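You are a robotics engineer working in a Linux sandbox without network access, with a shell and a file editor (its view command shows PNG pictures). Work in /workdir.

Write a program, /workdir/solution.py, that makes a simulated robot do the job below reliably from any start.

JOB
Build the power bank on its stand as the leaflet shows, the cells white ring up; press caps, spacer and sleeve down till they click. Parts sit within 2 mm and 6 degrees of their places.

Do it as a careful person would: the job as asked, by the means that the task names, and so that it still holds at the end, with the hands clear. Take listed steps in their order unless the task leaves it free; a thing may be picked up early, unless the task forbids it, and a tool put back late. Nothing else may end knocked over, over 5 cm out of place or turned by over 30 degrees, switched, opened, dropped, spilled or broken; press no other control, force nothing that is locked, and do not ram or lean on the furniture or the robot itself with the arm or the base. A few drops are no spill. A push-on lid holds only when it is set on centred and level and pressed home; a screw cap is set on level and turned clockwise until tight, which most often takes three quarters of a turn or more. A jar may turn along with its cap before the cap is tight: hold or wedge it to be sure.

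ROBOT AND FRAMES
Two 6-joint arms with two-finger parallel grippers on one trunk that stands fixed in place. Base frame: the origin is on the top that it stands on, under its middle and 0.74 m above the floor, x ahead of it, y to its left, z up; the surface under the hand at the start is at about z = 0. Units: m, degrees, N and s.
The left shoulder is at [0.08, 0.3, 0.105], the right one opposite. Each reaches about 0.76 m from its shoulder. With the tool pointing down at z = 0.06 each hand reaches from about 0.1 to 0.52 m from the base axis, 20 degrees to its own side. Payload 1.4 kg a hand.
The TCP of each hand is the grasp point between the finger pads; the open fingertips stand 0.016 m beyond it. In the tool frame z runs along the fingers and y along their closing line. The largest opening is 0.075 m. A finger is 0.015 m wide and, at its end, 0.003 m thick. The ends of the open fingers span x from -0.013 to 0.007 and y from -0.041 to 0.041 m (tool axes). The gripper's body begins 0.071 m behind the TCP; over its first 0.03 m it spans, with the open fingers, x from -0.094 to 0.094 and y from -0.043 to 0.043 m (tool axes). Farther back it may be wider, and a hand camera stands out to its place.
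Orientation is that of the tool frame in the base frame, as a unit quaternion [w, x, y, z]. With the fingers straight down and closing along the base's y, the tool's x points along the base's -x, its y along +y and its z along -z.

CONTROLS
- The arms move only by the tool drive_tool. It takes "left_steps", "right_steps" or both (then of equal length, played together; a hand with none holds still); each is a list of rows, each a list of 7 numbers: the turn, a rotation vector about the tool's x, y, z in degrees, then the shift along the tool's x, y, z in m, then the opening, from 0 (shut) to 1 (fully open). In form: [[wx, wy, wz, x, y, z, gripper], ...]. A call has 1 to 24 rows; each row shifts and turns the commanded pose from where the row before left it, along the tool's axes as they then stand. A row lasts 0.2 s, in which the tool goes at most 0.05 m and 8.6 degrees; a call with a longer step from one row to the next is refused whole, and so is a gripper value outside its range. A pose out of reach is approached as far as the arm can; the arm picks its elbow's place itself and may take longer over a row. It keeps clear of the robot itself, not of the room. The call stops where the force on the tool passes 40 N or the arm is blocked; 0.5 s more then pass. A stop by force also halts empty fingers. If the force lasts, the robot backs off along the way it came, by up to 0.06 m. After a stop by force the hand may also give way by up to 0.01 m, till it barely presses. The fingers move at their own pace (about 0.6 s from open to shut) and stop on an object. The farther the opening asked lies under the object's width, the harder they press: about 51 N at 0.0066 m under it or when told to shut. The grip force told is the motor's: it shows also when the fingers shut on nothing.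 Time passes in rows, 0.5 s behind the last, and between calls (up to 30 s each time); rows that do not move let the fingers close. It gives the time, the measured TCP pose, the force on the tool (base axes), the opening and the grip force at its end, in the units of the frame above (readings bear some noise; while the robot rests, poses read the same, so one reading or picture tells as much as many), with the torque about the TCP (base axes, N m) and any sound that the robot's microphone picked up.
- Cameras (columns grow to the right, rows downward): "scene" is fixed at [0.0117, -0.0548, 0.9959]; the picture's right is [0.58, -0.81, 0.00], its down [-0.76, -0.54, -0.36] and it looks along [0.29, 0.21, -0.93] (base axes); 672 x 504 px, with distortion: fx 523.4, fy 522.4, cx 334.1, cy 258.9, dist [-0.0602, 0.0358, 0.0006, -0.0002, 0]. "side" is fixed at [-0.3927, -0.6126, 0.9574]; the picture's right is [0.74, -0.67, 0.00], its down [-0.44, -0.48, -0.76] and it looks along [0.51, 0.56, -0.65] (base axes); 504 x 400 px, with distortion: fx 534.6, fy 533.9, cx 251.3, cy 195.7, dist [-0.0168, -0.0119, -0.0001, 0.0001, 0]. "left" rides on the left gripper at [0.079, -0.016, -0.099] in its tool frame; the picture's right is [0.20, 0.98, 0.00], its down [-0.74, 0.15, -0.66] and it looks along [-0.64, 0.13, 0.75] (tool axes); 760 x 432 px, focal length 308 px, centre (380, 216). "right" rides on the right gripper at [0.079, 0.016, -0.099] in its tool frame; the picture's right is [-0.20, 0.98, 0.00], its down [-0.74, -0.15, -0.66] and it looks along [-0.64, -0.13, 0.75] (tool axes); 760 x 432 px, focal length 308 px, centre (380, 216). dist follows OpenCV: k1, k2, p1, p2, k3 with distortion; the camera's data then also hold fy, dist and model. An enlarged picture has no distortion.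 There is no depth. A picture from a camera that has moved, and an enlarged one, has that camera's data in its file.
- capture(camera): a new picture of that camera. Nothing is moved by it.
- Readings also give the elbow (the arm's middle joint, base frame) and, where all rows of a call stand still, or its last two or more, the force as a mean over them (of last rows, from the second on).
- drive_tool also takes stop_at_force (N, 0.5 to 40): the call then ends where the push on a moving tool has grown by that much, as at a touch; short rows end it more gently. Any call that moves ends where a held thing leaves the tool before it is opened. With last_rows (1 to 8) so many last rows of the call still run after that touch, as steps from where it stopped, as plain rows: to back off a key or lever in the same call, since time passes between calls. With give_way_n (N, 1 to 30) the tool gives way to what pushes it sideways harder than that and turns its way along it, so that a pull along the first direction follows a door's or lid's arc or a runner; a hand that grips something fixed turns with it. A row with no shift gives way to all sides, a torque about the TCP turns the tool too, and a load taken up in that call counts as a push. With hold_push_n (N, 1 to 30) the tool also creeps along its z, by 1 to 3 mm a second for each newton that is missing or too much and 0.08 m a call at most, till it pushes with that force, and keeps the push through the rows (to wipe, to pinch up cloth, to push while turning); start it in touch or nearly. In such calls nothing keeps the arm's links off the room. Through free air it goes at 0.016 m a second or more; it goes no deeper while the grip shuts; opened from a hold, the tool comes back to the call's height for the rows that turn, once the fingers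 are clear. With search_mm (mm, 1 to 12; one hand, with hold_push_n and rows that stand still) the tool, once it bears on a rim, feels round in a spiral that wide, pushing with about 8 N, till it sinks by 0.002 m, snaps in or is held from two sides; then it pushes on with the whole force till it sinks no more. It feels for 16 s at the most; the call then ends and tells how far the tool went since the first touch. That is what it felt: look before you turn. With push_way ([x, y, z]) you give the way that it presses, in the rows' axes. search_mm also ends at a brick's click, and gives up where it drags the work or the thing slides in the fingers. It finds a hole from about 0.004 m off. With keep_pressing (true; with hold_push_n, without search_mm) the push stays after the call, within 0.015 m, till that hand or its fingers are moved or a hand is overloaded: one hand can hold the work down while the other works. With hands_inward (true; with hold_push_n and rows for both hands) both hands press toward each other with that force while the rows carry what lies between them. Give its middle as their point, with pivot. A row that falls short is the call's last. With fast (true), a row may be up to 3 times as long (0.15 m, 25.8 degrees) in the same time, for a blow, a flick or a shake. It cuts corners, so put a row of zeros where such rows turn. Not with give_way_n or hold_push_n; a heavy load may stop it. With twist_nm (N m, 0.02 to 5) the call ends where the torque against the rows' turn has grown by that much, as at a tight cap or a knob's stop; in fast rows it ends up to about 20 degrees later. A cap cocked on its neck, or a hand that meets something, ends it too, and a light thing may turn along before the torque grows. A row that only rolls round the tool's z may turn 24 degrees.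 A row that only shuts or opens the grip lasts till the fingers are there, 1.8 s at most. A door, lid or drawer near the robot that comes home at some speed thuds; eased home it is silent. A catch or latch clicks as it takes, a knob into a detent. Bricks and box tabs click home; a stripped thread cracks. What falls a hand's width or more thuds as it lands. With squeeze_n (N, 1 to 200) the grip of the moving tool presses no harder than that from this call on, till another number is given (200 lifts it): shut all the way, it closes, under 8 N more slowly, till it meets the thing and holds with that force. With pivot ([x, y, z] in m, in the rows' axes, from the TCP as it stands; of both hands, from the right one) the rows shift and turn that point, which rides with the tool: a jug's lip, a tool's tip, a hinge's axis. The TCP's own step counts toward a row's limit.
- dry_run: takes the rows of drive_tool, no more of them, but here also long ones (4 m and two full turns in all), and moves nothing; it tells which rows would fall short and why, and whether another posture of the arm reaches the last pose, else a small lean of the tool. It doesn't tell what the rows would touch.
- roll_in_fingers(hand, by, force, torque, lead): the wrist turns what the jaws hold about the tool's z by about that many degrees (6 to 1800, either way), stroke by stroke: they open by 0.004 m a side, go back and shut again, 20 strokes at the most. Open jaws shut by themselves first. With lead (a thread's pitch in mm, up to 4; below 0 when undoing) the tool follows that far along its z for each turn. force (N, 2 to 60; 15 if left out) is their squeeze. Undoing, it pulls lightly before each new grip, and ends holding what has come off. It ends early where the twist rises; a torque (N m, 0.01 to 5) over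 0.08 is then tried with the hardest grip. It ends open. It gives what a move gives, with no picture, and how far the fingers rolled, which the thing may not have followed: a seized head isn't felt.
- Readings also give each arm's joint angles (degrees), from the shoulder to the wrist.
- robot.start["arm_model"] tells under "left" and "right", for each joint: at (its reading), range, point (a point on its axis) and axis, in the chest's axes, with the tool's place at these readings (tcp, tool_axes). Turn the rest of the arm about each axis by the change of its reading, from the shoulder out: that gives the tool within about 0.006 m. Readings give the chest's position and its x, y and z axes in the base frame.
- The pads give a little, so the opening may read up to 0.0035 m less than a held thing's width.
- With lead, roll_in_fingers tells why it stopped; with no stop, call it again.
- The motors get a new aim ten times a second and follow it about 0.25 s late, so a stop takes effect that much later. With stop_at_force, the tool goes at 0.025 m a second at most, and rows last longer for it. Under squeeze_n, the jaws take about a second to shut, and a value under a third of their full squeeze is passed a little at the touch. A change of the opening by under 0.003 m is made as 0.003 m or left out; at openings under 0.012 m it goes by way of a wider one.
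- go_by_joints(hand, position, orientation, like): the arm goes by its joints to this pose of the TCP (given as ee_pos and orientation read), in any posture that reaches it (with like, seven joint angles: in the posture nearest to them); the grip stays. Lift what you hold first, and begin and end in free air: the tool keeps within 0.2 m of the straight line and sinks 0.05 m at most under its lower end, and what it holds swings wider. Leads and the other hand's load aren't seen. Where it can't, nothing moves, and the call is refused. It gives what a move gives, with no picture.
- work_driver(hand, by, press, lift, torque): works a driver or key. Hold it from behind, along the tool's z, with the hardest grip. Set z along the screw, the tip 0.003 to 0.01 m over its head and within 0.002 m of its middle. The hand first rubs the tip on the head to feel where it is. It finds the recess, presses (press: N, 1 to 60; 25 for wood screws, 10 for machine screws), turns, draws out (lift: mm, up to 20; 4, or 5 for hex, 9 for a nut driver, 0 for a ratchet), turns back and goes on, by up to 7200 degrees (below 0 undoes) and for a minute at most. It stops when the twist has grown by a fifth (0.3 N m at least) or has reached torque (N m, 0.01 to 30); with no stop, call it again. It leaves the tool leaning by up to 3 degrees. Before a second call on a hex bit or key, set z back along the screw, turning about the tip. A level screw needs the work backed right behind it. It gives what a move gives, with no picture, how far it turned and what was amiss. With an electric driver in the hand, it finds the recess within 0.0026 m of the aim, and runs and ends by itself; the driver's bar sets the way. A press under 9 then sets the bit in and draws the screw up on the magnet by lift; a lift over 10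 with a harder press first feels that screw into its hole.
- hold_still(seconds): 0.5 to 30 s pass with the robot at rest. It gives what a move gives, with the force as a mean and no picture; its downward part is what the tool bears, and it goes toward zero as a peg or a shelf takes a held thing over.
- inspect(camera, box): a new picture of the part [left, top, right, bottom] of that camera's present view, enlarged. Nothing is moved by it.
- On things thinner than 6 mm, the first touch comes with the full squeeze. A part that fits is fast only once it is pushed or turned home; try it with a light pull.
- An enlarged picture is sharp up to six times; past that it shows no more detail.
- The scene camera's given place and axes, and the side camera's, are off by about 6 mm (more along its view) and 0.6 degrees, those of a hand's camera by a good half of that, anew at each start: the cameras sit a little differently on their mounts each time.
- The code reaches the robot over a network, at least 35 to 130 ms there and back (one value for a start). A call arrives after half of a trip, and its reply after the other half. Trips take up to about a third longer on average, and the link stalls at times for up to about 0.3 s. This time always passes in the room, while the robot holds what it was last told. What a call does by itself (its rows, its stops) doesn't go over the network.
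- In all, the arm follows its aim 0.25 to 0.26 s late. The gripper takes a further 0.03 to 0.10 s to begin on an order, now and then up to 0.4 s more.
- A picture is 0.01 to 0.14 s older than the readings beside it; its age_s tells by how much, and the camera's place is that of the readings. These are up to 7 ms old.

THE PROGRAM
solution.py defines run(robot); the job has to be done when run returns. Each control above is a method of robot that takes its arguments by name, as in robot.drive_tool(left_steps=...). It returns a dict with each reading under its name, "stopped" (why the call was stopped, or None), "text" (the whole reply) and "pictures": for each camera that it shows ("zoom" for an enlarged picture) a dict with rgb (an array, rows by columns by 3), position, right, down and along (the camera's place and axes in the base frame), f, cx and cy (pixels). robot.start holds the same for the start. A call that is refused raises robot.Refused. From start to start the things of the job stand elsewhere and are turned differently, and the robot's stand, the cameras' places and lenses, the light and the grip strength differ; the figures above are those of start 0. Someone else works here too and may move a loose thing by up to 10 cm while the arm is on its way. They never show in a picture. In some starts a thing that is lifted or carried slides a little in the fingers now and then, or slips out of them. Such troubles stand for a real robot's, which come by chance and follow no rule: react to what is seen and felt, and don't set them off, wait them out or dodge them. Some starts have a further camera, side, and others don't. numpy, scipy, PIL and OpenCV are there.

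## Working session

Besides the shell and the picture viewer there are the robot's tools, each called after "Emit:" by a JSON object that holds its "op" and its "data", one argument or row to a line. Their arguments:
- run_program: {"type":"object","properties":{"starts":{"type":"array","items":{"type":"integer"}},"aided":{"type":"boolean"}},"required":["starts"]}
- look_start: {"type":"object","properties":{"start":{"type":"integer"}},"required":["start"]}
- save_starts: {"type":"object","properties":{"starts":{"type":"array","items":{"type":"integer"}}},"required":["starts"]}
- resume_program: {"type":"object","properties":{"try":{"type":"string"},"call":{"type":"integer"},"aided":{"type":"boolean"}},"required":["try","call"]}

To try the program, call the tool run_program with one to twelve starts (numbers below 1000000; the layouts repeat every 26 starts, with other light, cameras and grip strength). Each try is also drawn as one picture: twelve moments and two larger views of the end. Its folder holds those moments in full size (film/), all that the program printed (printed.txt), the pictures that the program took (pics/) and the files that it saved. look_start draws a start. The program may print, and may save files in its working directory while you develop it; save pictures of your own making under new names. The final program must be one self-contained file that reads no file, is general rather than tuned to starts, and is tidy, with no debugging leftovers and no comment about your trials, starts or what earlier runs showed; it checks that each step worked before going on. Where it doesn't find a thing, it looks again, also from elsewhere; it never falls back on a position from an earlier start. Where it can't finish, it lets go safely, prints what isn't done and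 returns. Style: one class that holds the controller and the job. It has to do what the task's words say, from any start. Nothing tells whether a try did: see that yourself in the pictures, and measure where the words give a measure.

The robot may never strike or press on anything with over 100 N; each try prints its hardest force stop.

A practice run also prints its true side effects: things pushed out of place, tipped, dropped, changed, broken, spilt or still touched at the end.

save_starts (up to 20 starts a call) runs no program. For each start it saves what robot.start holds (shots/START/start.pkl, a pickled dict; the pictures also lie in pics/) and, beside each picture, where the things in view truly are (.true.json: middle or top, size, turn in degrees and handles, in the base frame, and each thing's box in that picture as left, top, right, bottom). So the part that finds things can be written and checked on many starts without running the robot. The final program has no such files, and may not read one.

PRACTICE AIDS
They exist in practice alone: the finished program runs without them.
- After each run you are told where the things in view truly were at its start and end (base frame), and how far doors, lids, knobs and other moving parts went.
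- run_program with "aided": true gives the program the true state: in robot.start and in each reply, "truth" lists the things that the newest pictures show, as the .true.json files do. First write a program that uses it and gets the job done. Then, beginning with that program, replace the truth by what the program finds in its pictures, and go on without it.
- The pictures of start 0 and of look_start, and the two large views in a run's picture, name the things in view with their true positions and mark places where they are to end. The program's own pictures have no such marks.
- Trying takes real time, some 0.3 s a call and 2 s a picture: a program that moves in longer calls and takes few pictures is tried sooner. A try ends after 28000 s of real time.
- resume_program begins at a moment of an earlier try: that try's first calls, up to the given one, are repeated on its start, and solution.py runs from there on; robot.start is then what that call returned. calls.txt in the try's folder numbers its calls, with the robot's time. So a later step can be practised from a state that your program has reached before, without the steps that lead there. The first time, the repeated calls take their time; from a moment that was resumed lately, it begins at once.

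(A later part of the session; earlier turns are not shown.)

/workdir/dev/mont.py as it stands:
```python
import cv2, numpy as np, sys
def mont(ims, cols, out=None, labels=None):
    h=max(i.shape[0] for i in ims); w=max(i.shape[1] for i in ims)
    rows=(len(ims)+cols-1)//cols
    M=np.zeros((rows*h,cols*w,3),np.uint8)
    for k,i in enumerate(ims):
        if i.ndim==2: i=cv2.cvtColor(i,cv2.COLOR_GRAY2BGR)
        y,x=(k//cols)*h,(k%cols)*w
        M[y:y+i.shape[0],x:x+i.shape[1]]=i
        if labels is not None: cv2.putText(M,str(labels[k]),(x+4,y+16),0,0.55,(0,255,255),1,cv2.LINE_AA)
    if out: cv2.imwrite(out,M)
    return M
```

Emit:
{"op": "look_start", "data": {
  "start": 1
}}

```text
clock: 0.0
left_ee_pos: [0.3973, 0.2946, 0.114]
left_orientation: [-0.006, -0.004, 1.0, -0.006]
left_contact_force: [-0.1, -0.4, -0.4]
left_torque: [0.0, 0.0, 0.0]
left_width: 0.0749
left_finger_force: 0.0
left_joint angles: [0.4, 25.2, 0.0, 76.4, 79.2, 89.3, 0.9]
left_elbow: [0.1919, 0.299, 0.3441]
right_ee_pos: [0.3978, -0.2944, 0.1217]
right_orientation: [-0.011, 0.002, 1.0, 0.006]
right_contact_force: [-0.6, 1.1, 0.7]
right_torque: [-0.01, 0.01, 0.02]
right_width: 0.0749
right_finger_force: 0.0
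right_joint angles: [0.5, 25.9, 0.0, 73.7, 81.6, 89.3, 0.7]
right_elbow: [0.195, -0.2991, 0.3429]
chest position: [0.0, -0.0, 0.1052]
chest axes: [[1.0, 0.0, 0.0], [0.0, 1.0, 0.0], [0.0, 0.0, 1.0]]
pictures: runs/003_start1/pics/000_scene.png, runs/003_start1/pics/000_right.png, runs/003_start1/pics/000_left.png, runs/003_start1/pics/000_side.png
```

View /workdir/runs/003_start1/pics/000_scene.png

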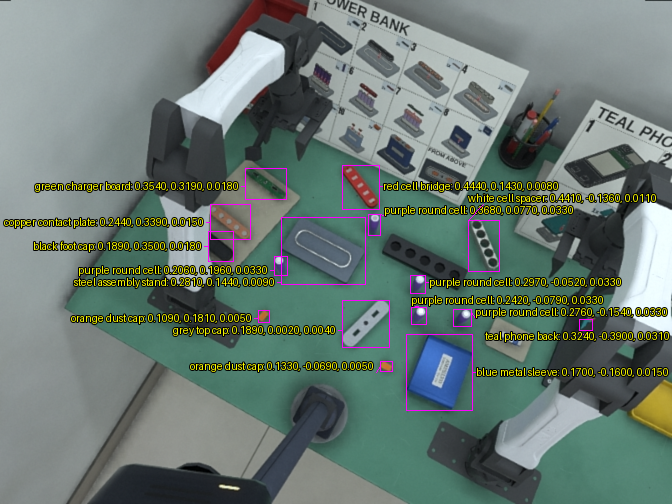

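```bash
cd /workdir; cat > solution.py <<'E'
import numpy as np, cv2, time, pickle
def run(robot):
    def z(cam,box,name):
        r=robot.inspect(camera=cam,box=box)
        p=r['pictures']['zoom']
        print(name,p['rgb'].shape,{k:v for k,v in p.items() if k!='rgb'}, r['clock'])
        cv2.imwrite(name+'.png',p['rgb'][...,::-1])
        return r
    r=z('scene',[70,0,350,200],'leaf')
    print(r['text'])
    print(r.keys())
    for i,(x,y) in enumerate([(80,40),(160,20),(240,0),(100,110),(180,90),(240,70)]):
        z('scene',[x,y,x+112,y+84],f'leaf{i}')
    print(robot.start.get('truth'))
    print(dir(robot))
E
```

```text
(no output)
```

Emit:
{"op": "run_program", "data": {
  "starts": [3],
  "aided": true
}}

```text
start 3: the program crashed; ended at 0 s after 1 calls; force stops 0; side effects: none; picture: runs/004_start3/film.png
truly, at the start (base frame, m): steel assembly stand middle [0.344, 0.017, 0.009], turned 171.0 degrees; copper contact plate middle [0.31, 0.269, 0.015], turned -64.0 degrees; purple round cell middle [0.209, -0.342, 0.033], turned 149.0 degrees; purple round cell middle [0.22, -0.251, 0.033], turned -8.0 degrees; purple round cell middle [0.238, -0.086, 0.033], turned 64.0 degrees; purple round cell middle [0.517, -0.208, 0.033], turned 88.0 degrees; purple round cell middle [0.46, -0.06, 0.033], turned 162.0 degrees; red cell bridge middle [0.254, 0.128, 0.008], turned 10.0 degrees; green charger board middle [0.41, 0.319, 0.018], turned -64.0 degrees; black foot cap middle [0.259, 0.244, 0.018], turned -64.0 degrees; white cell spacer middle [0.114, 0.006, 0.011], turned 109.0 degrees; blue metal sleeve middle [0.421, -0.2, 0.043], turned -84.0 degrees; grey top cap middle [0.128, -0.16, 0.004], turned -98.0 degrees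; orange dust cap middle [0.408, -0.288, 0.005], turned 164.0 degrees; orange dust cap middle [0.235, 0.036, 0.005], turned -135.0 degrees; long parts board middle [0.335, 0.282, 0.007], turned -64.0 degrees
truly, at the end (base frame, m): steel assembly stand middle [0.344, 0.017, 0.009], turned 171.0 degrees; copper contact plate middle [0.31, 0.269, 0.015], turned -64.0 degrees; purple round cell middle [0.209, -0.342, 0.033], turned 149.0 degrees; purple round cell middle [0.22, -0.251, 0.033], turned -8.0 degrees; purple round cell middle [0.238, -0.086, 0.033], turned 64.0 degrees; purple round cell middle [0.517, -0.208, 0.033], turned 88.0 degrees; purple round cell middle [0.46, -0.06, 0.033], turned 162.0 degrees; red cell bridge middle [0.254, 0.128, 0.008], turned 10.0 degrees; green charger board middle [0.41, 0.319, 0.018], turned -64.0 degrees; black foot cap middle [0.259, 0.244, 0.018], turned -64.0 degrees; white cell spacer middle [0.114, 0.006, 0.011], turned 109.0 degrees; blue metal sleeve middle [0.421, -0.2, 0.043], turned -84.0 degrees; grey top cap middle [0.128, -0.16, 0.004], turned -98.0 degrees; orange dust cap middle [0.408, -0.288, 0.005], turned 164.0 degrees; orange dust cap middle [0.235, 0.036, 0.005], turned -135.0 degrees; long parts board middle [0.335, 0.282, 0.007], turned -64.0 degrees
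Traceback (most recent call last):
  File "solution.py", line 9, in run
    r=z('scene',[70,0,350,200],'leaf')
  File "solution.py", line 6, in z
    print(name,p['rgb'].shape,{k:v for k,v in p.items() if k!='rgb'}, r['clock'])
                                                                      ~^^^^^^^^^
KeyError: 'clock'
```

```bash
cd /workdir; sed -i "s/, r\['clock'\])/)/; /dir(robot)/d" solution.py; ls runs/004_start3
```

```text
calls.txt
film
film.png
pics
printed.txt
solution.py
```

Emit:
{"op": "run_program", "data": {
  "starts": [3],
  "aided": true
}}

```text
start 3: the program ran to its end; ended at 1 s after 7 calls; force stops 0; side effects: none; picture: runs/005_start3/film.png
truly, at the start (base frame, m): steel assembly stand middle [0.344, 0.017, 0.009], turned 171.0 degrees; copper contact plate middle [0.31, 0.269, 0.015], turned -64.0 degrees; purple round cell middle [0.209, -0.342, 0.033], turned 149.0 degrees; purple round cell middle [0.22, -0.251, 0.033], turned -8.0 degrees; purple round cell middle [0.238, -0.086, 0.033], turned 64.0 degrees; purple round cell middle [0.517, -0.208, 0.033], turned 88.0 degrees; purple round cell middle [0.46, -0.06, 0.033], turned 162.0 degrees; red cell bridge middle [0.254, 0.128, 0.008], turned 10.0 degrees; green charger board middle [0.41, 0.319, 0.018], turned -64.0 degrees; black foot cap middle [0.259, 0.244, 0.018], turned -64.0 degrees; white cell spacer middle [0.114, 0.006, 0.011], turned 109.0 degrees; blue metal sleeve middle [0.421, -0.2, 0.043], turned -84.0 degrees; grey top cap middle [0.128, -0.16, 0.004], turned -98.0 degrees; orange dust cap middle [0.408, -0.288, 0.005], turned 164.0 degrees; orange dust cap middle [0.235, 0.036, 0.005], turned -135.0 degrees; long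 parts board middle [0.335, 0.282, 0.007], turned -64.0 degrees
truly, at the end (base frame, m): steel assembly stand middle [0.344, 0.017, 0.009], turned 171.0 degrees; copper contact plate middle [0.31, 0.269, 0.015], turned -64.0 degrees; purple round cell middle [0.209, -0.342, 0.033], turned 149.0 degrees; purple round cell middle [0.22, -0.251, 0.033], turned -8.0 degrees; purple round cell middle [0.238, -0.086, 0.033], turned 64.0 degrees; purple round cell middle [0.517, -0.208, 0.033], turned 88.0 degrees; purple round cell middle [0.46, -0.06, 0.033], turned 162.0 degrees; red cell bridge middle [0.254, 0.128, 0.008], turned 10.0 degrees; green charger board middle [0.41, 0.319, 0.018], turned -64.0 degrees; black foot cap middle [0.259, 0.244, 0.018], turned -64.0 degrees; white cell spacer middle [0.114, 0.006, 0.011], turned 109.0 degrees; blue metal sleeve middle [0.421, -0.2, 0.043], turned -84.0 degrees; grey top cap middle [0.128, -0.16, 0.004], turned -98.0 degrees; orange dust cap middle [0.408, -0.288, 0.005], turned 164.0 degrees; orange dust cap middle [0.235, 0.036, 0.005], turned -135.0 degrees; long parts board middle [0.335, 0.282, 0.007], turned -64.0 degrees
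own': array([-0.9109,  0.3631, -0.1962]), 'along': array([ 0.1822, -0.0726, -0.9806]), 'f': 3110.6, 'cx': 563.1, 'cy': 1127.9, 'age_s': 0.051}
[{'name': 'steel assembly stand', 'centre': [0.344, 0.017, 0.009], 'size': [0.15, 0.08, 0.018], 'yaw': 171.0, 'tilt': 0, 'foot_top_z': [0.0, 0.018]}, {'name': 'copper contact plate', 'centre': [0.31, 0.269, 0.015], 'size': [0.105, 0.021, 0.003], 'yaw': -64.0, 'tilt': 0, 'foot_top_z': [0.013, 0.016]}, {'name': 'purple round cell', 'centre': [0.209, -0.342, 0.033], 'size': [0.018, 0.018, 0.065], 'yaw': 149.0, 'tilt': 0, 'foot_top_z': [0.0, 0.065]}, {'name': 'purple round cell', 'centre': [0.22, -0.251, 0.033], 'size': [0.018, 0.018, 0.065], 'yaw': -8.0, 'tilt': 0, 'foot_top_z': [0.0, 0.065]}, {'name': 'purple round cell', 'centre': [0.238, -0.086, 0.033], 'size': [0.018, 0.018, 0.065], 'yaw': 64.0, 'tilt': 0, 'foot_top_z': [0.0, 0.065]}, {'name': 'purple round cell', 'centre': [0.517, -0.208, 0.033], 'size': [0.018, 0.018, 0.065], 'yaw': 88.0, 'tilt': 0, 'foot_top_z': [0.0, 0.065]}, {'name': 'purple round cell', 'centre': [0.46, -0.06, 0.033], 'size': [0.018, 0.018, 0.065], 'yaw': 162.0, 'tilt': 0, 'foot_top_z': [0.0, 0.065]}, {'name': 'red cell bridge', 'centre': [0.254, 0.128, 0.008], 'size': [0.11, 0.026, 0.015], 'yaw': 10.0, 'tilt': 0, 'foot_top_z': [0.0, 0.015]}, {'name': 'green charger board', 'centre': [0.41, 0.319, 0.018], 'size': [0.102, 0.019, 0.01], 'yaw': -64.0, 'tilt': 0, 'foot_top_z': [0.013, 0.023]}, {'name': 'black foot cap', 'centre': [0.259, 0.244, 0.018], 'size': [0.113, 0.029, 0.01], 'yaw': -64.0, 'tilt': 0, 'foot_top_z': [0.013, 0.023]}, {'name': 'white cell spacer', 'centre': [0.114, 0.006, 0.011], 'size': [0.106, 0.022, 0.022], 'yaw': 109.0, 'tilt': 0, 'foot_top_z': [0.0, 0.022]}, {'name': 'blue metal sleeve',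 'centre': [0.421, -0.2, 0.043], 'size': [0.113, 0.029, 0.086], 'yaw': -84.0, 'tilt': 0, 'foot_top_z': [0.0, 0.086]}, {'name': 'grey top cap', 'centre': [0.128, -0.16, 0.004], 'size': [0.113, 0.029, 0.007], 'yaw': -98.0, 'tilt': 0, 'foot_top_z': [0.0, 0.007]}, {'name': 'orange dust cap', 'centre': [0.408, -0.288, 0.005], 'size': [0.02, 0.012, 0.009], 'yaw': 164.0, 'tilt': 0, 'foot_top_z': [0.0, 0.009]}, {'name': 'orange dust cap', 'centre': [0.235, 0.036, 0.005], 'size': [0.02, 0.012, 0.009], 'yaw': -135.0, 'tilt': 0, 'foot_top_z': [0.0, 0.009]}, {'name': 'long parts board', 'centre': [0.335, 0.282, 0.007], 'size': [0.15, 0.218, 0.013], 'yaw': -64.0, 'tilt': 0, 'foot_top_z': [0.0, 0.013]}]
```

```bash
cd /workdir; ls -R runs/005_start3; head -c 1800 runs/005_start3/printed.txt; cat runs/005_start3/calls.txt; python3 -c "
import sys; sys.path.insert(0,'dev')
from mont import *
import glob
f=sorted(glob.glob('runs/005_start3/**/leaf?.png',recursive=True)); print(f)
mont([cv2.imread(x) for x in f],3,'v/a.png')"
```

```text
runs/005_start3:
calls.txt
film
film.png
leaf.png
leaf0.png
leaf1.png
leaf2.png
leaf3.png
leaf4.png
leaf5.png
pics
printed.txt
solution.py

runs/005_start3/film:
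00_0s.png
01_0s.png
02_0s.png
03_0s.png
04_0s.png
05_0s.png
06_1s.png
07_1s.png
08_1s.png
09_1s.png
10_1s.png
11_1s.png

runs/005_start3/pics:
000_left.json
000_left.png
000_right.json
000_right.png
000_scene.json
000_scene.png
000_side.json
000_side.png
001_zoom.json
001_zoom.png
002_zoom.json
002_zoom.png
003_zoom.json
003_zoom.png
004_zoom.json
004_zoom.png
005_zoom.json
005_zoom.png
006_zoom.json
006_zoom.png
007_zoom.json
007_zoom.png
leaf (506, 672, 3) {'position': array([0.0461, 0.0358, 1.0169]), 'right': array([-0.3703, -0.9289,  0.    ]), 'down': array([-0.9109,  0.3631, -0.1962]), 'along': array([ 0.1822, -0.0726, -0.9806]), 'f': 1237.4, 'cx': 633.9, 'cy': 624.9, 'age_s': 0.026}
2.35 times; it has an f, cx and cy of its own
dict_keys(['stopped', 'text', '2.35 times; it has an f, cx and cy of its own', 'truth', 'pictures'])
leaf0 (506, 672, 3) {'position': array([0.0461, 0.0358, 1.0169]), 'right': array([-0.3703, -0.9289,  0.    ]), 'down': array([-0.9109,  0.3631, -0.1962]), 'along': array([ 0.1822, -0.0726, -0.9806]), 'f': 3044.6, 'cx': 1498.2, 'cy': 1292.9, 'age_s': 0.043}
leaf1 (506, 672, 3) {'position': array([0.0461, 0.0358, 1.0169]), 'right': array([-0.3703, -0.9289,  0.    ]), 'down': array([-0.9109,  0.3631, -0.1962]), 'along': array([ 0.1822, -0.0726, -0.9806]), 'f': 3053.4, 'cx': 1029.7, 'cy': 1410.8, 'age_s': 0.033}
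leaf2 (506, 672, 3) {'position': array([0.0461, 0.0358, 1.0169]), 'right': array([-0.3703, -0.9289,  0.    ]), 'down': array([-0.9109,  0.3631, -0.1962]), 'along': array([ 0.1822, -0.0726, -0.9806]), 'f': 3068.3, 'cx': 561.0, 'cy': 1533.3, 'age_s': 0.05}
leaf3 (506, 672, 3) {'position': array([0.0461, 0.0358, 1.0169]), 'right': array([-0.3703, -0.9289,  0.    ]), 'down': array([-0.9109,  0.3631, -0.1962]), 'along': array([ 0.1822, -0.0726, -0.9806]), 'f': 3082.5, 'cx': 1389.3, 'cy': 887.0, 'age_s': 0.054}
leaf4 (506, 672, 3) {'position': array([0.0461, 0.0358, 1.0169]), 'right': array([-0.3703, -0.9289,  0.    ]), 'down': array([-0.9109,  0.3631, -0.1962]), 'along': array([ 0.1822, -0.0726, -0.9806]), 'f': 3101.4, 'cx': 918.3, 'cy': 1007.1, 'age_s': 0.048}
leaf5 (506, 672, 3) {'position': array([0.0461, 0.0358, 1.0169]), 'right': array([-0.3703, -0.9289,  0.    ]), 'down':1 0.1 s inspect
2 0.3 s inspect
3 0.5 s inspect
4 0.6 s inspect
5 0.8 s inspect
6 0.9 s inspect
7 1.1 s inspect
['runs/005_start3/leaf0.png', 'runs/005_start3/leaf1.png', 'runs/005_start3/leaf2.png', 'runs/005_start3/leaf3.png', 'runs/005_start3/leaf4.png', 'runs/005_start3/leaf5.png']
```

View /workdir/v/a.png

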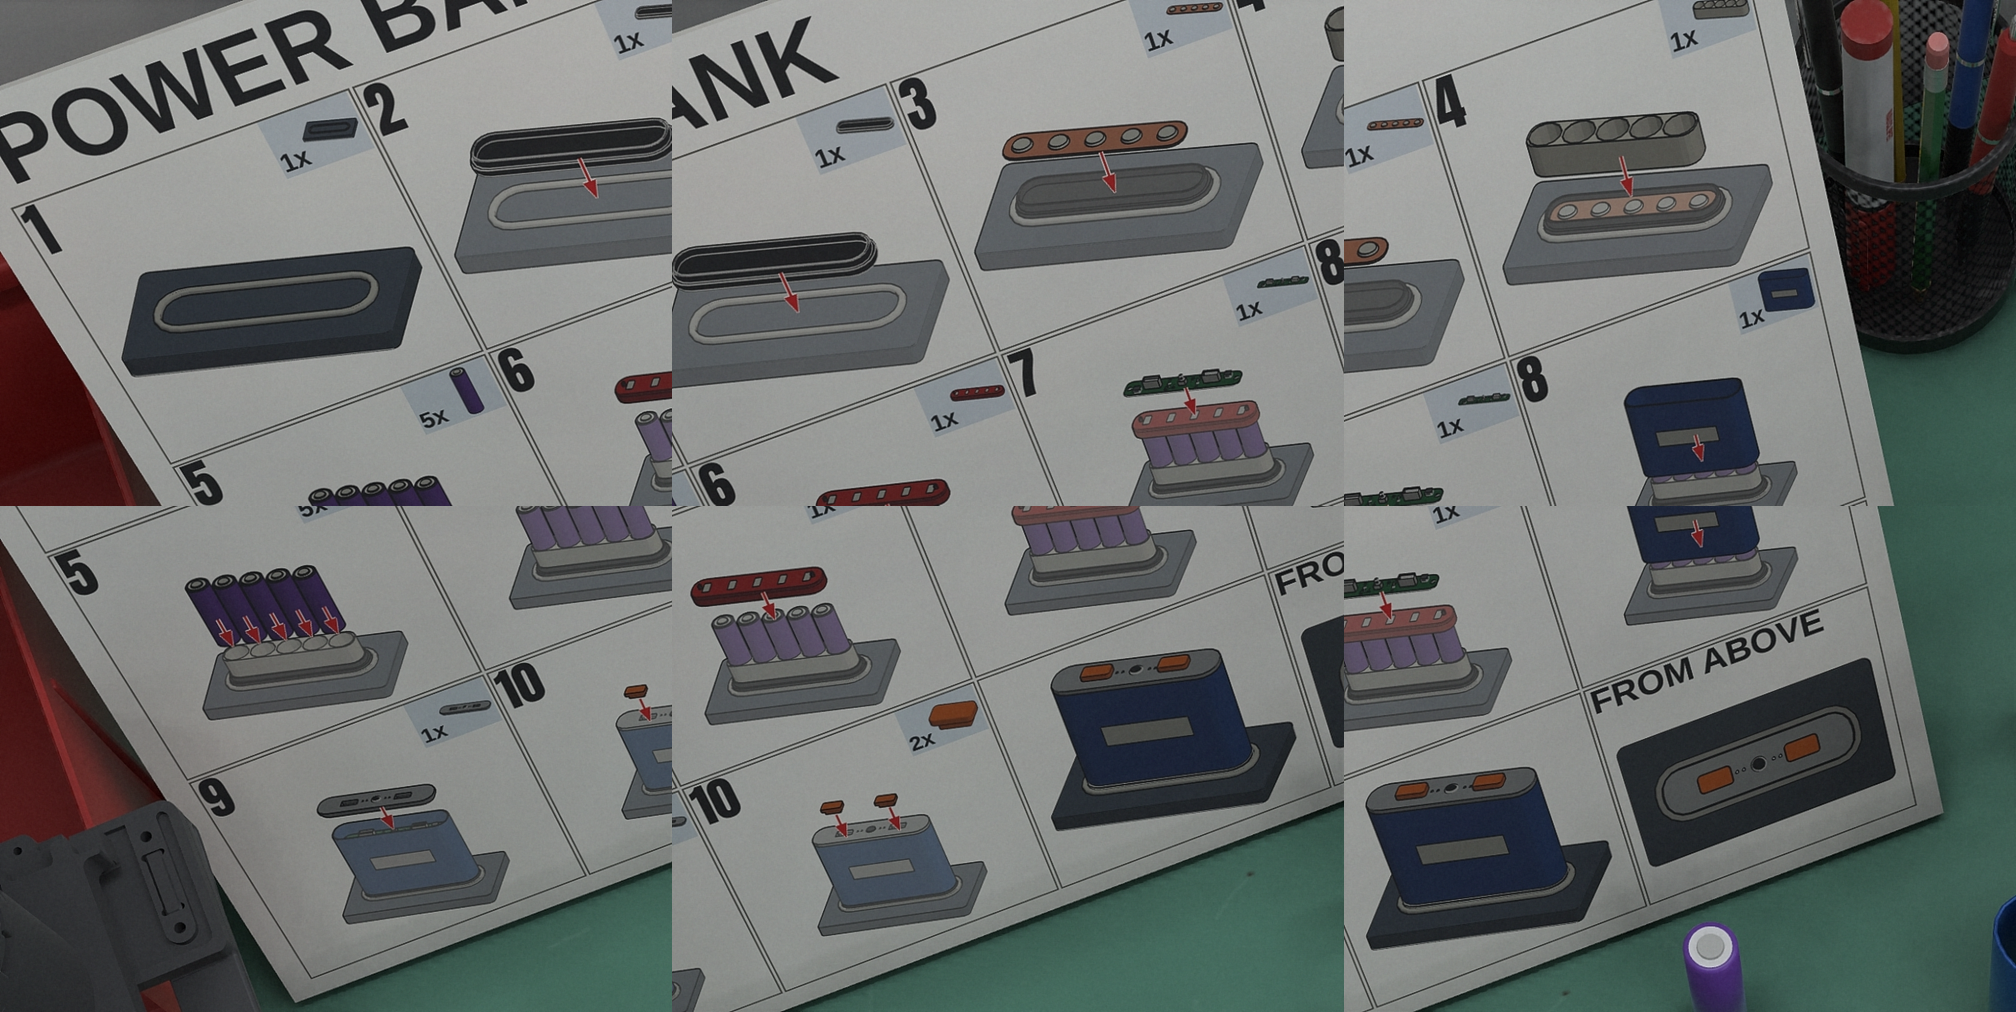

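```bash
cd /workdir; cat > solution.py <<'E'
import numpy as np, cv2, time, pickle, os
from scipy.spatial.transform import Rotation as Ro
def proj(c,P):
    d=np.array(P)-c['position']; x=d@c['right']/(d@c['along']); y=d@c['down']/(d@c['along'])
    k=c.get('dist',[0]*5); r2=x*x+y*y; s=1+k[0]*r2+k[1]*r2*r2
    return c['cx']+c['f']*x*s, c['cy']+c.get('fy',c['f'])*y*s
def run(robot):
    print(os.getcwd(), os.path.exists('/workdir/dev/mont.py'))
    T=robot.start['truth']
    t0=time.time()
    for cam in ('scene','side'):
        c=robot.start['pictures'].get(cam)
        if c is None: continue
        H,W=c['rgb'].shape[:2]
        seen=set()
        for t in T:
            if t['name'] in seen: continue
            seen.add(t['name'])
            u,v=proj(c,t['centre'])
            w,h=W/12,H/12
            r=robot.inspect(camera=cam,box=[u-w,v-h,u+w,v+h])
            cv2.imwrite(f"{cam}_{t['name'].split()[0]}.png",r['pictures']['zoom']['rgb'][...,::-1])
    print('t',time.time()-t0)
    def show(r,tag):
        print(tag,r['clock'],r['left_ee_pos'],r['left_orientation'],r['left_contact_force'],r['stopped'],list(r.get('pictures',{})), round(time.time()-t0,1))
    r=robot.drive_tool(left_steps=[[0,0,0,0,0,0,1]]); show(r,'zero'); print(r['text'])
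    for i in range(2):
        r=robot.drive_tool(left_steps=[[0,0,0,0,0,0,1]]); show(r,'zero')
    r=robot.drive_tool(left_steps=[[0,0,0,0.02,0,-0.01,1]]*3); show(r,'back')
    for ax in range(3):
      for sg in (1,-1):
        for i in range(5):
            row=[0,0,0,0,0,0,1]; row[3+ax]=0.001*sg
            r=robot.drive_tool(left_steps=[row]); show(r,f'ax{ax} {sg}')
    r=robot.hold_still(seconds=2); show(r,'hold')
    print(robot.dry_run(left_steps=[[0,0,0,0,0,-0.2,1]])['text'])
E
```

```text
(no output)
```

Emit:
{"op": "run_program", "data": {
  "starts": [8],
  "aided": true
}}

```text
start 8: the program ran to its end; ended at 30 s after 58 calls; force stops 0; side effects: none; picture: runs/006_start8/film.png
truly, at the start (base frame, m): steel assembly stand middle [0.333, 0.049, 0.009], turned -94.0 degrees; copper contact plate middle [0.297, 0.247, 0.015], turned -95.0 degrees; purple round cell middle [-0.005, -0.161, 0.033], turned -149.0 degrees; purple round cell middle [0.153, -0.16, 0.033], turned -177.0 degrees; purple round cell middle [0.276, -0.065, 0.033], turned 93.0 degrees; purple round cell middle [0.141, 0.006, 0.033], turned 80.0 degrees; purple round cell middle [0.446, -0.124, 0.033], turned 169.0 degrees; red cell bridge middle [0.361, 0.216, 0.013], turned 78.0 degrees; green charger board middle [0.409, 0.238, 0.018], turned -95.0 degrees; black foot cap middle [0.241, 0.252, 0.018], turned -95.0 degrees; white cell spacer middle [0.442, -0.025, 0.011], turned -117.0 degrees; blue metal sleeve middle [0.193, -0.277, 0.015], turned 87.0 degrees; grey top cap middle [0.294, -0.188, 0.004], turned -88.0 degrees; orange dust cap middle [0.216, 0.065, 0.005], turned 85.0 degrees; orange dust cap middle [0.182, 0.052, 0.005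], turned -18.0 degrees; long parts board middle [0.325, 0.245, 0.007], turned -95.0 degrees
truly, at the end (base frame, m): steel assembly stand middle [0.333, 0.049, 0.009], turned -94.0 degrees; copper contact plate middle [0.297, 0.247, 0.015], turned -95.0 degrees; purple round cell middle [-0.005, -0.161, 0.033], turned -149.0 degrees; purple round cell middle [0.153, -0.16, 0.033], turned -177.0 degrees; purple round cell middle [0.276, -0.065, 0.033], turned 93.0 degrees; purple round cell middle [0.141, 0.006, 0.033], turned 80.0 degrees; purple round cell middle [0.446, -0.124, 0.033], turned 169.0 degrees; red cell bridge middle [0.361, 0.216, 0.013], turned 78.0 degrees; green charger board middle [0.409, 0.238, 0.018], turned -95.0 degrees; black foot cap middle [0.241, 0.252, 0.018], turned -95.0 degrees; white cell spacer middle [0.442, -0.025, 0.011], turned -117.0 degrees; blue metal sleeve middle [0.193, -0.277, 0.015], turned 87.0 degrees; grey top cap middle [0.294, -0.188, 0.004], turned -88.0 degrees; orange dust cap middle [0.216, 0.065, 0.005], turned 85.0 degrees; orange dust cap middle [0.182, 0.052, 0.005], turned -18.0 degrees; long parts board middle [0.325, 0.245, 0.007], turned -95.0 degrees
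2946, 0.148] [-0.009, 0.0, 1.0, -0.007] [1.1, 0.0, 1.0] None [] 14.2
ax0 -1 11.0 [0.337, 0.2946, 0.148] [-0.009, 0.0, 1.0, -0.007] [1.3, -0.2, 0.6] None [] 14.5
ax0 -1 11.7 [0.3368, 0.2943, 0.1481] [-0.01, 0.0, 1.0, -0.007] [0.5, 0.6, 0.0] None [] 15.2
ax0 -1 12.5 [0.3369, 0.2945, 0.1481] [-0.01, 0.0, 1.0, -0.007] [-1.4, 0.0, -0.7] None [] 15.5
ax1 1 13.2 [0.3371, 0.2951, 0.148] [-0.01, -0.001, 1.0, -0.007] [-0.8, 0.2, -0.8] None [] 15.9
ax1 1 14.0 [0.3371, 0.2954, 0.148] [-0.009, -0.002, 1.0, -0.007] [-1.5, -0.8, -0.8] None [] 16.3
ax1 1 14.8 [0.3372, 0.2958, 0.148] [-0.01, -0.002, 1.0, -0.006] [-0.8, -0.9, -1.0] None [] 16.7
ax1 1 15.5 [0.3374, 0.2963, 0.1484] [-0.01, -0.002, 1.0, -0.006] [-1.5, -0.3, -0.5] None [] 17.0
ax1 1 16.3 [0.3374, 0.2968, 0.1484] [-0.01, -0.002, 1.0, -0.006] [-0.9, -0.6, -0.2] None [] 17.4
ax1 -1 17.0 [0.337, 0.2969, 0.1482] [-0.009, -0.002, 1.0, -0.006] [-0.7, -0.4, 0.0] None [] 18.0
ax1 -1 17.8 [0.337, 0.2967, 0.1483] [-0.009, -0.002, 1.0, -0.006] [0.1, -0.4, -0.3] None [] 18.6
ax1 -1 18.5 [0.337, 0.2964, 0.1483] [-0.009, -0.002, 1.0, -0.007] [0.7, -0.5, -1.0] None [] 19.0
ax1 -1 19.4 [0.3372, 0.2956, 0.1482] [-0.009, 0.0, 1.0, -0.007] [-0.7, 0.1, -0.5] None [] 19.4
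ax1 -1 20.1 [0.3372, 0.2953, 0.1483] [-0.009, 0.0, 1.0, -0.007] [-0.5, 0.1, -1.0] None [] 19.8
ax2 1 20.9 [0.3374, 0.2952, 0.1482] [-0.009, 0.0, 1.0, -0.007] [-0.3, -0.2, 0.2] None [] 20.1
ax2 1 21.6 [0.3375, 0.2952, 0.1482] [-0.008, 0.0, 1.0, -0.007] [-0.2, 0.3, 0.3] None [] 20.5
ax2 1 22.4 [0.3376, 0.2952, 0.1482] [-0.008, 0.0, 1.0, -0.007] [0.8, 0.4, 0.8] None [] 21.1
ax2 1 23.1 [0.3377, 0.2952, 0.1481] [-0.008, 0.0, 1.0, -0.007] [0.3, 0.0, 0.3] None [] 21.5
ax2 1 23.9 [0.3382, 0.2951, 0.1481] [-0.006, 0.0, 1.0, -0.007] [0.5, 0.6, 0.5] None [] 21.8
ax2 -1 24.6 [0.3382, 0.2951, 0.1481] [-0.007, 0.0, 1.0, -0.007] [2.2, 0.4, 1.1] None [] 22.2
ax2 -1 25.4 [0.3381, 0.2951, 0.1481] [-0.007, 0.0, 1.0, -0.007] [1.2, 0.6, 1.2] None [] 22.6
ax2 -1 26.1 [0.338, 0.295, 0.1481] [-0.007, 0.0, 1.0, -0.007] [0.7, -0.6, -0.1] None [] 22.9
ax2 -1 26.9 [0.3379, 0.295, 0.1482] [-0.007, 0.0, 1.0, -0.007] [0.3, 0.2, -0.4] None [] 23.3
ax2 -1 27.6 [0.3378, 0.295, 0.1483] [-0.008, 0.0, 1.0, -0.007] [-0.1, 0.9, -1.7] None [] 23.9
hold 30.2 [0.3378, 0.2949, 0.1483] [-0.008, 0.0, 1.0, -0.007] [-0.6, 0.6, -0.6] None [] 24.9
left hand would fall short: row 1 (row 1: joint 4 at its end (1 is at the shoulder); short by 0.18 m and 0.0 degrees; no clear posture reaches the last pose from here)
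```

```bash
cd /workdir; head -42 runs/006_start8/printed.txt; python3 -c "
import sys; sys.path.insert(0,'dev')
from mont import *
import glob
f=sorted(glob.glob('runs/006_start8/scene_*.png')); print(f)
mont([cv2.imread(x)[60:-60,86:-86] for x in f],4,'v/a.png')
f=sorted(glob.glob('runs/006_start8/side_*.png')); print(f)
if f: mont([cv2.imread(x) for x in f],4,'v/b.png')"
```

```text
/workdir/runs/006_start8 True
t 9.58456301689148
zero 2.2 [0.3973, 0.2936, 0.1199] [-0.006, -0.001, 1.0, -0.007] [-0.4, -0.4, 1.1] None [] 10.0
clock: 2.2
left_ee_pos: [0.3973, 0.2936, 0.1199]
left_orientation: [-0.006, -0.001, 1.0, -0.007]
left_contact_force: [-0.4, -0.4, 1.1]
left_mean force: [0.12, 0.01, 0.0]
left_torque: [0.0, 0.02, -0.03]
left_width: 0.0751
left_finger_force: 0.1
left_joint angles: [0.6, 25.2, 0.0, 75.0, 80.5, 89.2, 0.7]
left_elbow: [0.1921, 0.2992, 0.3438]
right_ee_pos: [0.3973, -0.2952, 0.1258]
right_orientation: [-0.008, -0.01, 1.0, 0.004]
right_contact_force: [-0.8, -0.3, 0.8]
right_mean force: [0.35, -0.06, 0.22]
right_torque: [-0.01, 0.01, -0.01]
right_width: 0.0751
right_finger_force: 0.0
right_joint angles: [0.6, 25.6, 0.0, 73.2, 82.2, 89.5, -0.5]
right_elbow: [0.194, -0.299, 0.343]
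left joints allow a turn about the tool's z of: [120.0, -120.0]
chest position: [-0.0003, 0.0, 0.1052]
chest axes: [[1.0, 0.0, 0.0], [0.0, 1.0, 0.0], [0.0, 0.0, 1.0]]
zero 3.0 [0.3973, 0.2936, 0.1199] [-0.006, -0.001, 1.0, -0.007] [0.2, -0.2, -0.1] None [] 10.3
zero 3.8 [0.3973, 0.2936, 0.1199] [-0.006, -0.001, 1.0, -0.007] [-0.2, 0.2, 0.3] None [] 10.7
back 4.9 [0.3443, 0.295, 0.1492] [-0.003, -0.001, 1.0, -0.007] [1.1, 0.2, 1.5] None [] 11.3
ax0 1 5.7 [0.3419, 0.295, 0.1474] [-0.008, -0.001, 1.0, -0.007] [3.4, 0.1, 0.9] None [] 11.6
ax0 1 6.4 [0.3409, 0.2947, 0.147] [-0.01, -0.001, 1.0, -0.007] [2.8, -0.2, 1.3] None [] 12.3
ax0 1 7.2 [0.3397, 0.2948, 0.1471] [-0.01, -0.001, 1.0, -0.007] [2.8, 0.1, 0.7] None [] 12.7
ax0 1 7.9 [0.3386, 0.2947, 0.148] [-0.008, -0.001, 1.0, -0.007] [2.1, 0.2, 1.8] None [] 13.1
ax0 1 8.7 [0.3371, 0.2949, 0.1481] [-0.009, -0.001, 1.0, -0.007] [2.0, 0.4, 1.6] None [] 13.4
ax0 -1 9.4 [0.337, 0.2949, 0.1481] [-0.009, -0.001, 1.0, -0.007] [1.5, -0.1, 1.1] None [] 13.8
ax0 -1 10.2 [0.3371, 0.2946, 0.148] [-0.009, 0.0, 1.0, -0.007] [1.1, 0.0, 1.0] None [] 14.2
ax0 -1 11.0 [0.337, 0.2946, 0.148] [-0.009, 0.0, 1.0, -0.007] [1.3, -0.2, 0.6] None [] 14.5
ax0 -1 11.7 [0.3368, 0.2943, 0.1481] [-0.01, 0.0, 1.0, -0.007] [0.5, 0.6, 0.0] None [] 15.2
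ax0 -1 12.5 [0.3369, 0.2945, 0.1481] [-0.01, 0.0, 1.0, -0.007] [-1.4, 0.0, -0.7] None [] 15.5
ax1 1 13.2 [0.3371, 0.2951, 0.148] [-0.01, -0.001, 1.0, -0.007] [-0.8, 0.2, -0.8] None [] 15.9
ax1 1 14.0 [0.3371, 0.2954, 0.148] [-0.009, -0.002, 1.0, -0.007] [-1.5, -0.8, -0.8] None [] 16.3
ax1 1 14.8 [0.3372, 0.2958, 0.148] [-0.01, -0.002, 1.0, -0.006] [-0.8, -0.9, -1.0] None [] 16.7
ax1 1 15.5 [0.3374, 0.2963, 0.1484] [-0.01, -0.002, 1.0, -0.006] [-1.5, -0.3, -0.5] None [] 17.0
['runs/006_start8/scene_black.png', 'runs/006_start8/scene_blue.png', 'runs/006_start8/scene_copper.png', 'runs/006_start8/scene_green.png', 'runs/006_start8/scene_grey.png', 'runs/006_start8/scene_long.png', 'runs/006_start8/scene_orange.png', 'runs/006_start8/scene_purple.png', 'runs/006_start8/scene_red.png', 'runs/006_start8/scene_steel.png', 'runs/006_start8/scene_white.png']
['runs/006_start8/side_black.png', 'runs/006_start8/side_blue.png', 'runs/006_start8/side_copper.png', 'runs/006_start8/side_green.png', 'runs/006_start8/side_grey.png', 'runs/006_start8/side_long.png', 'runs/006_start8/side_orange.png', 'runs/006_start8/side_purple.png', 'runs/006_start8/side_red.png', 'runs/006_start8/side_steel.png', 'runs/006_start8/side_white.png']
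```

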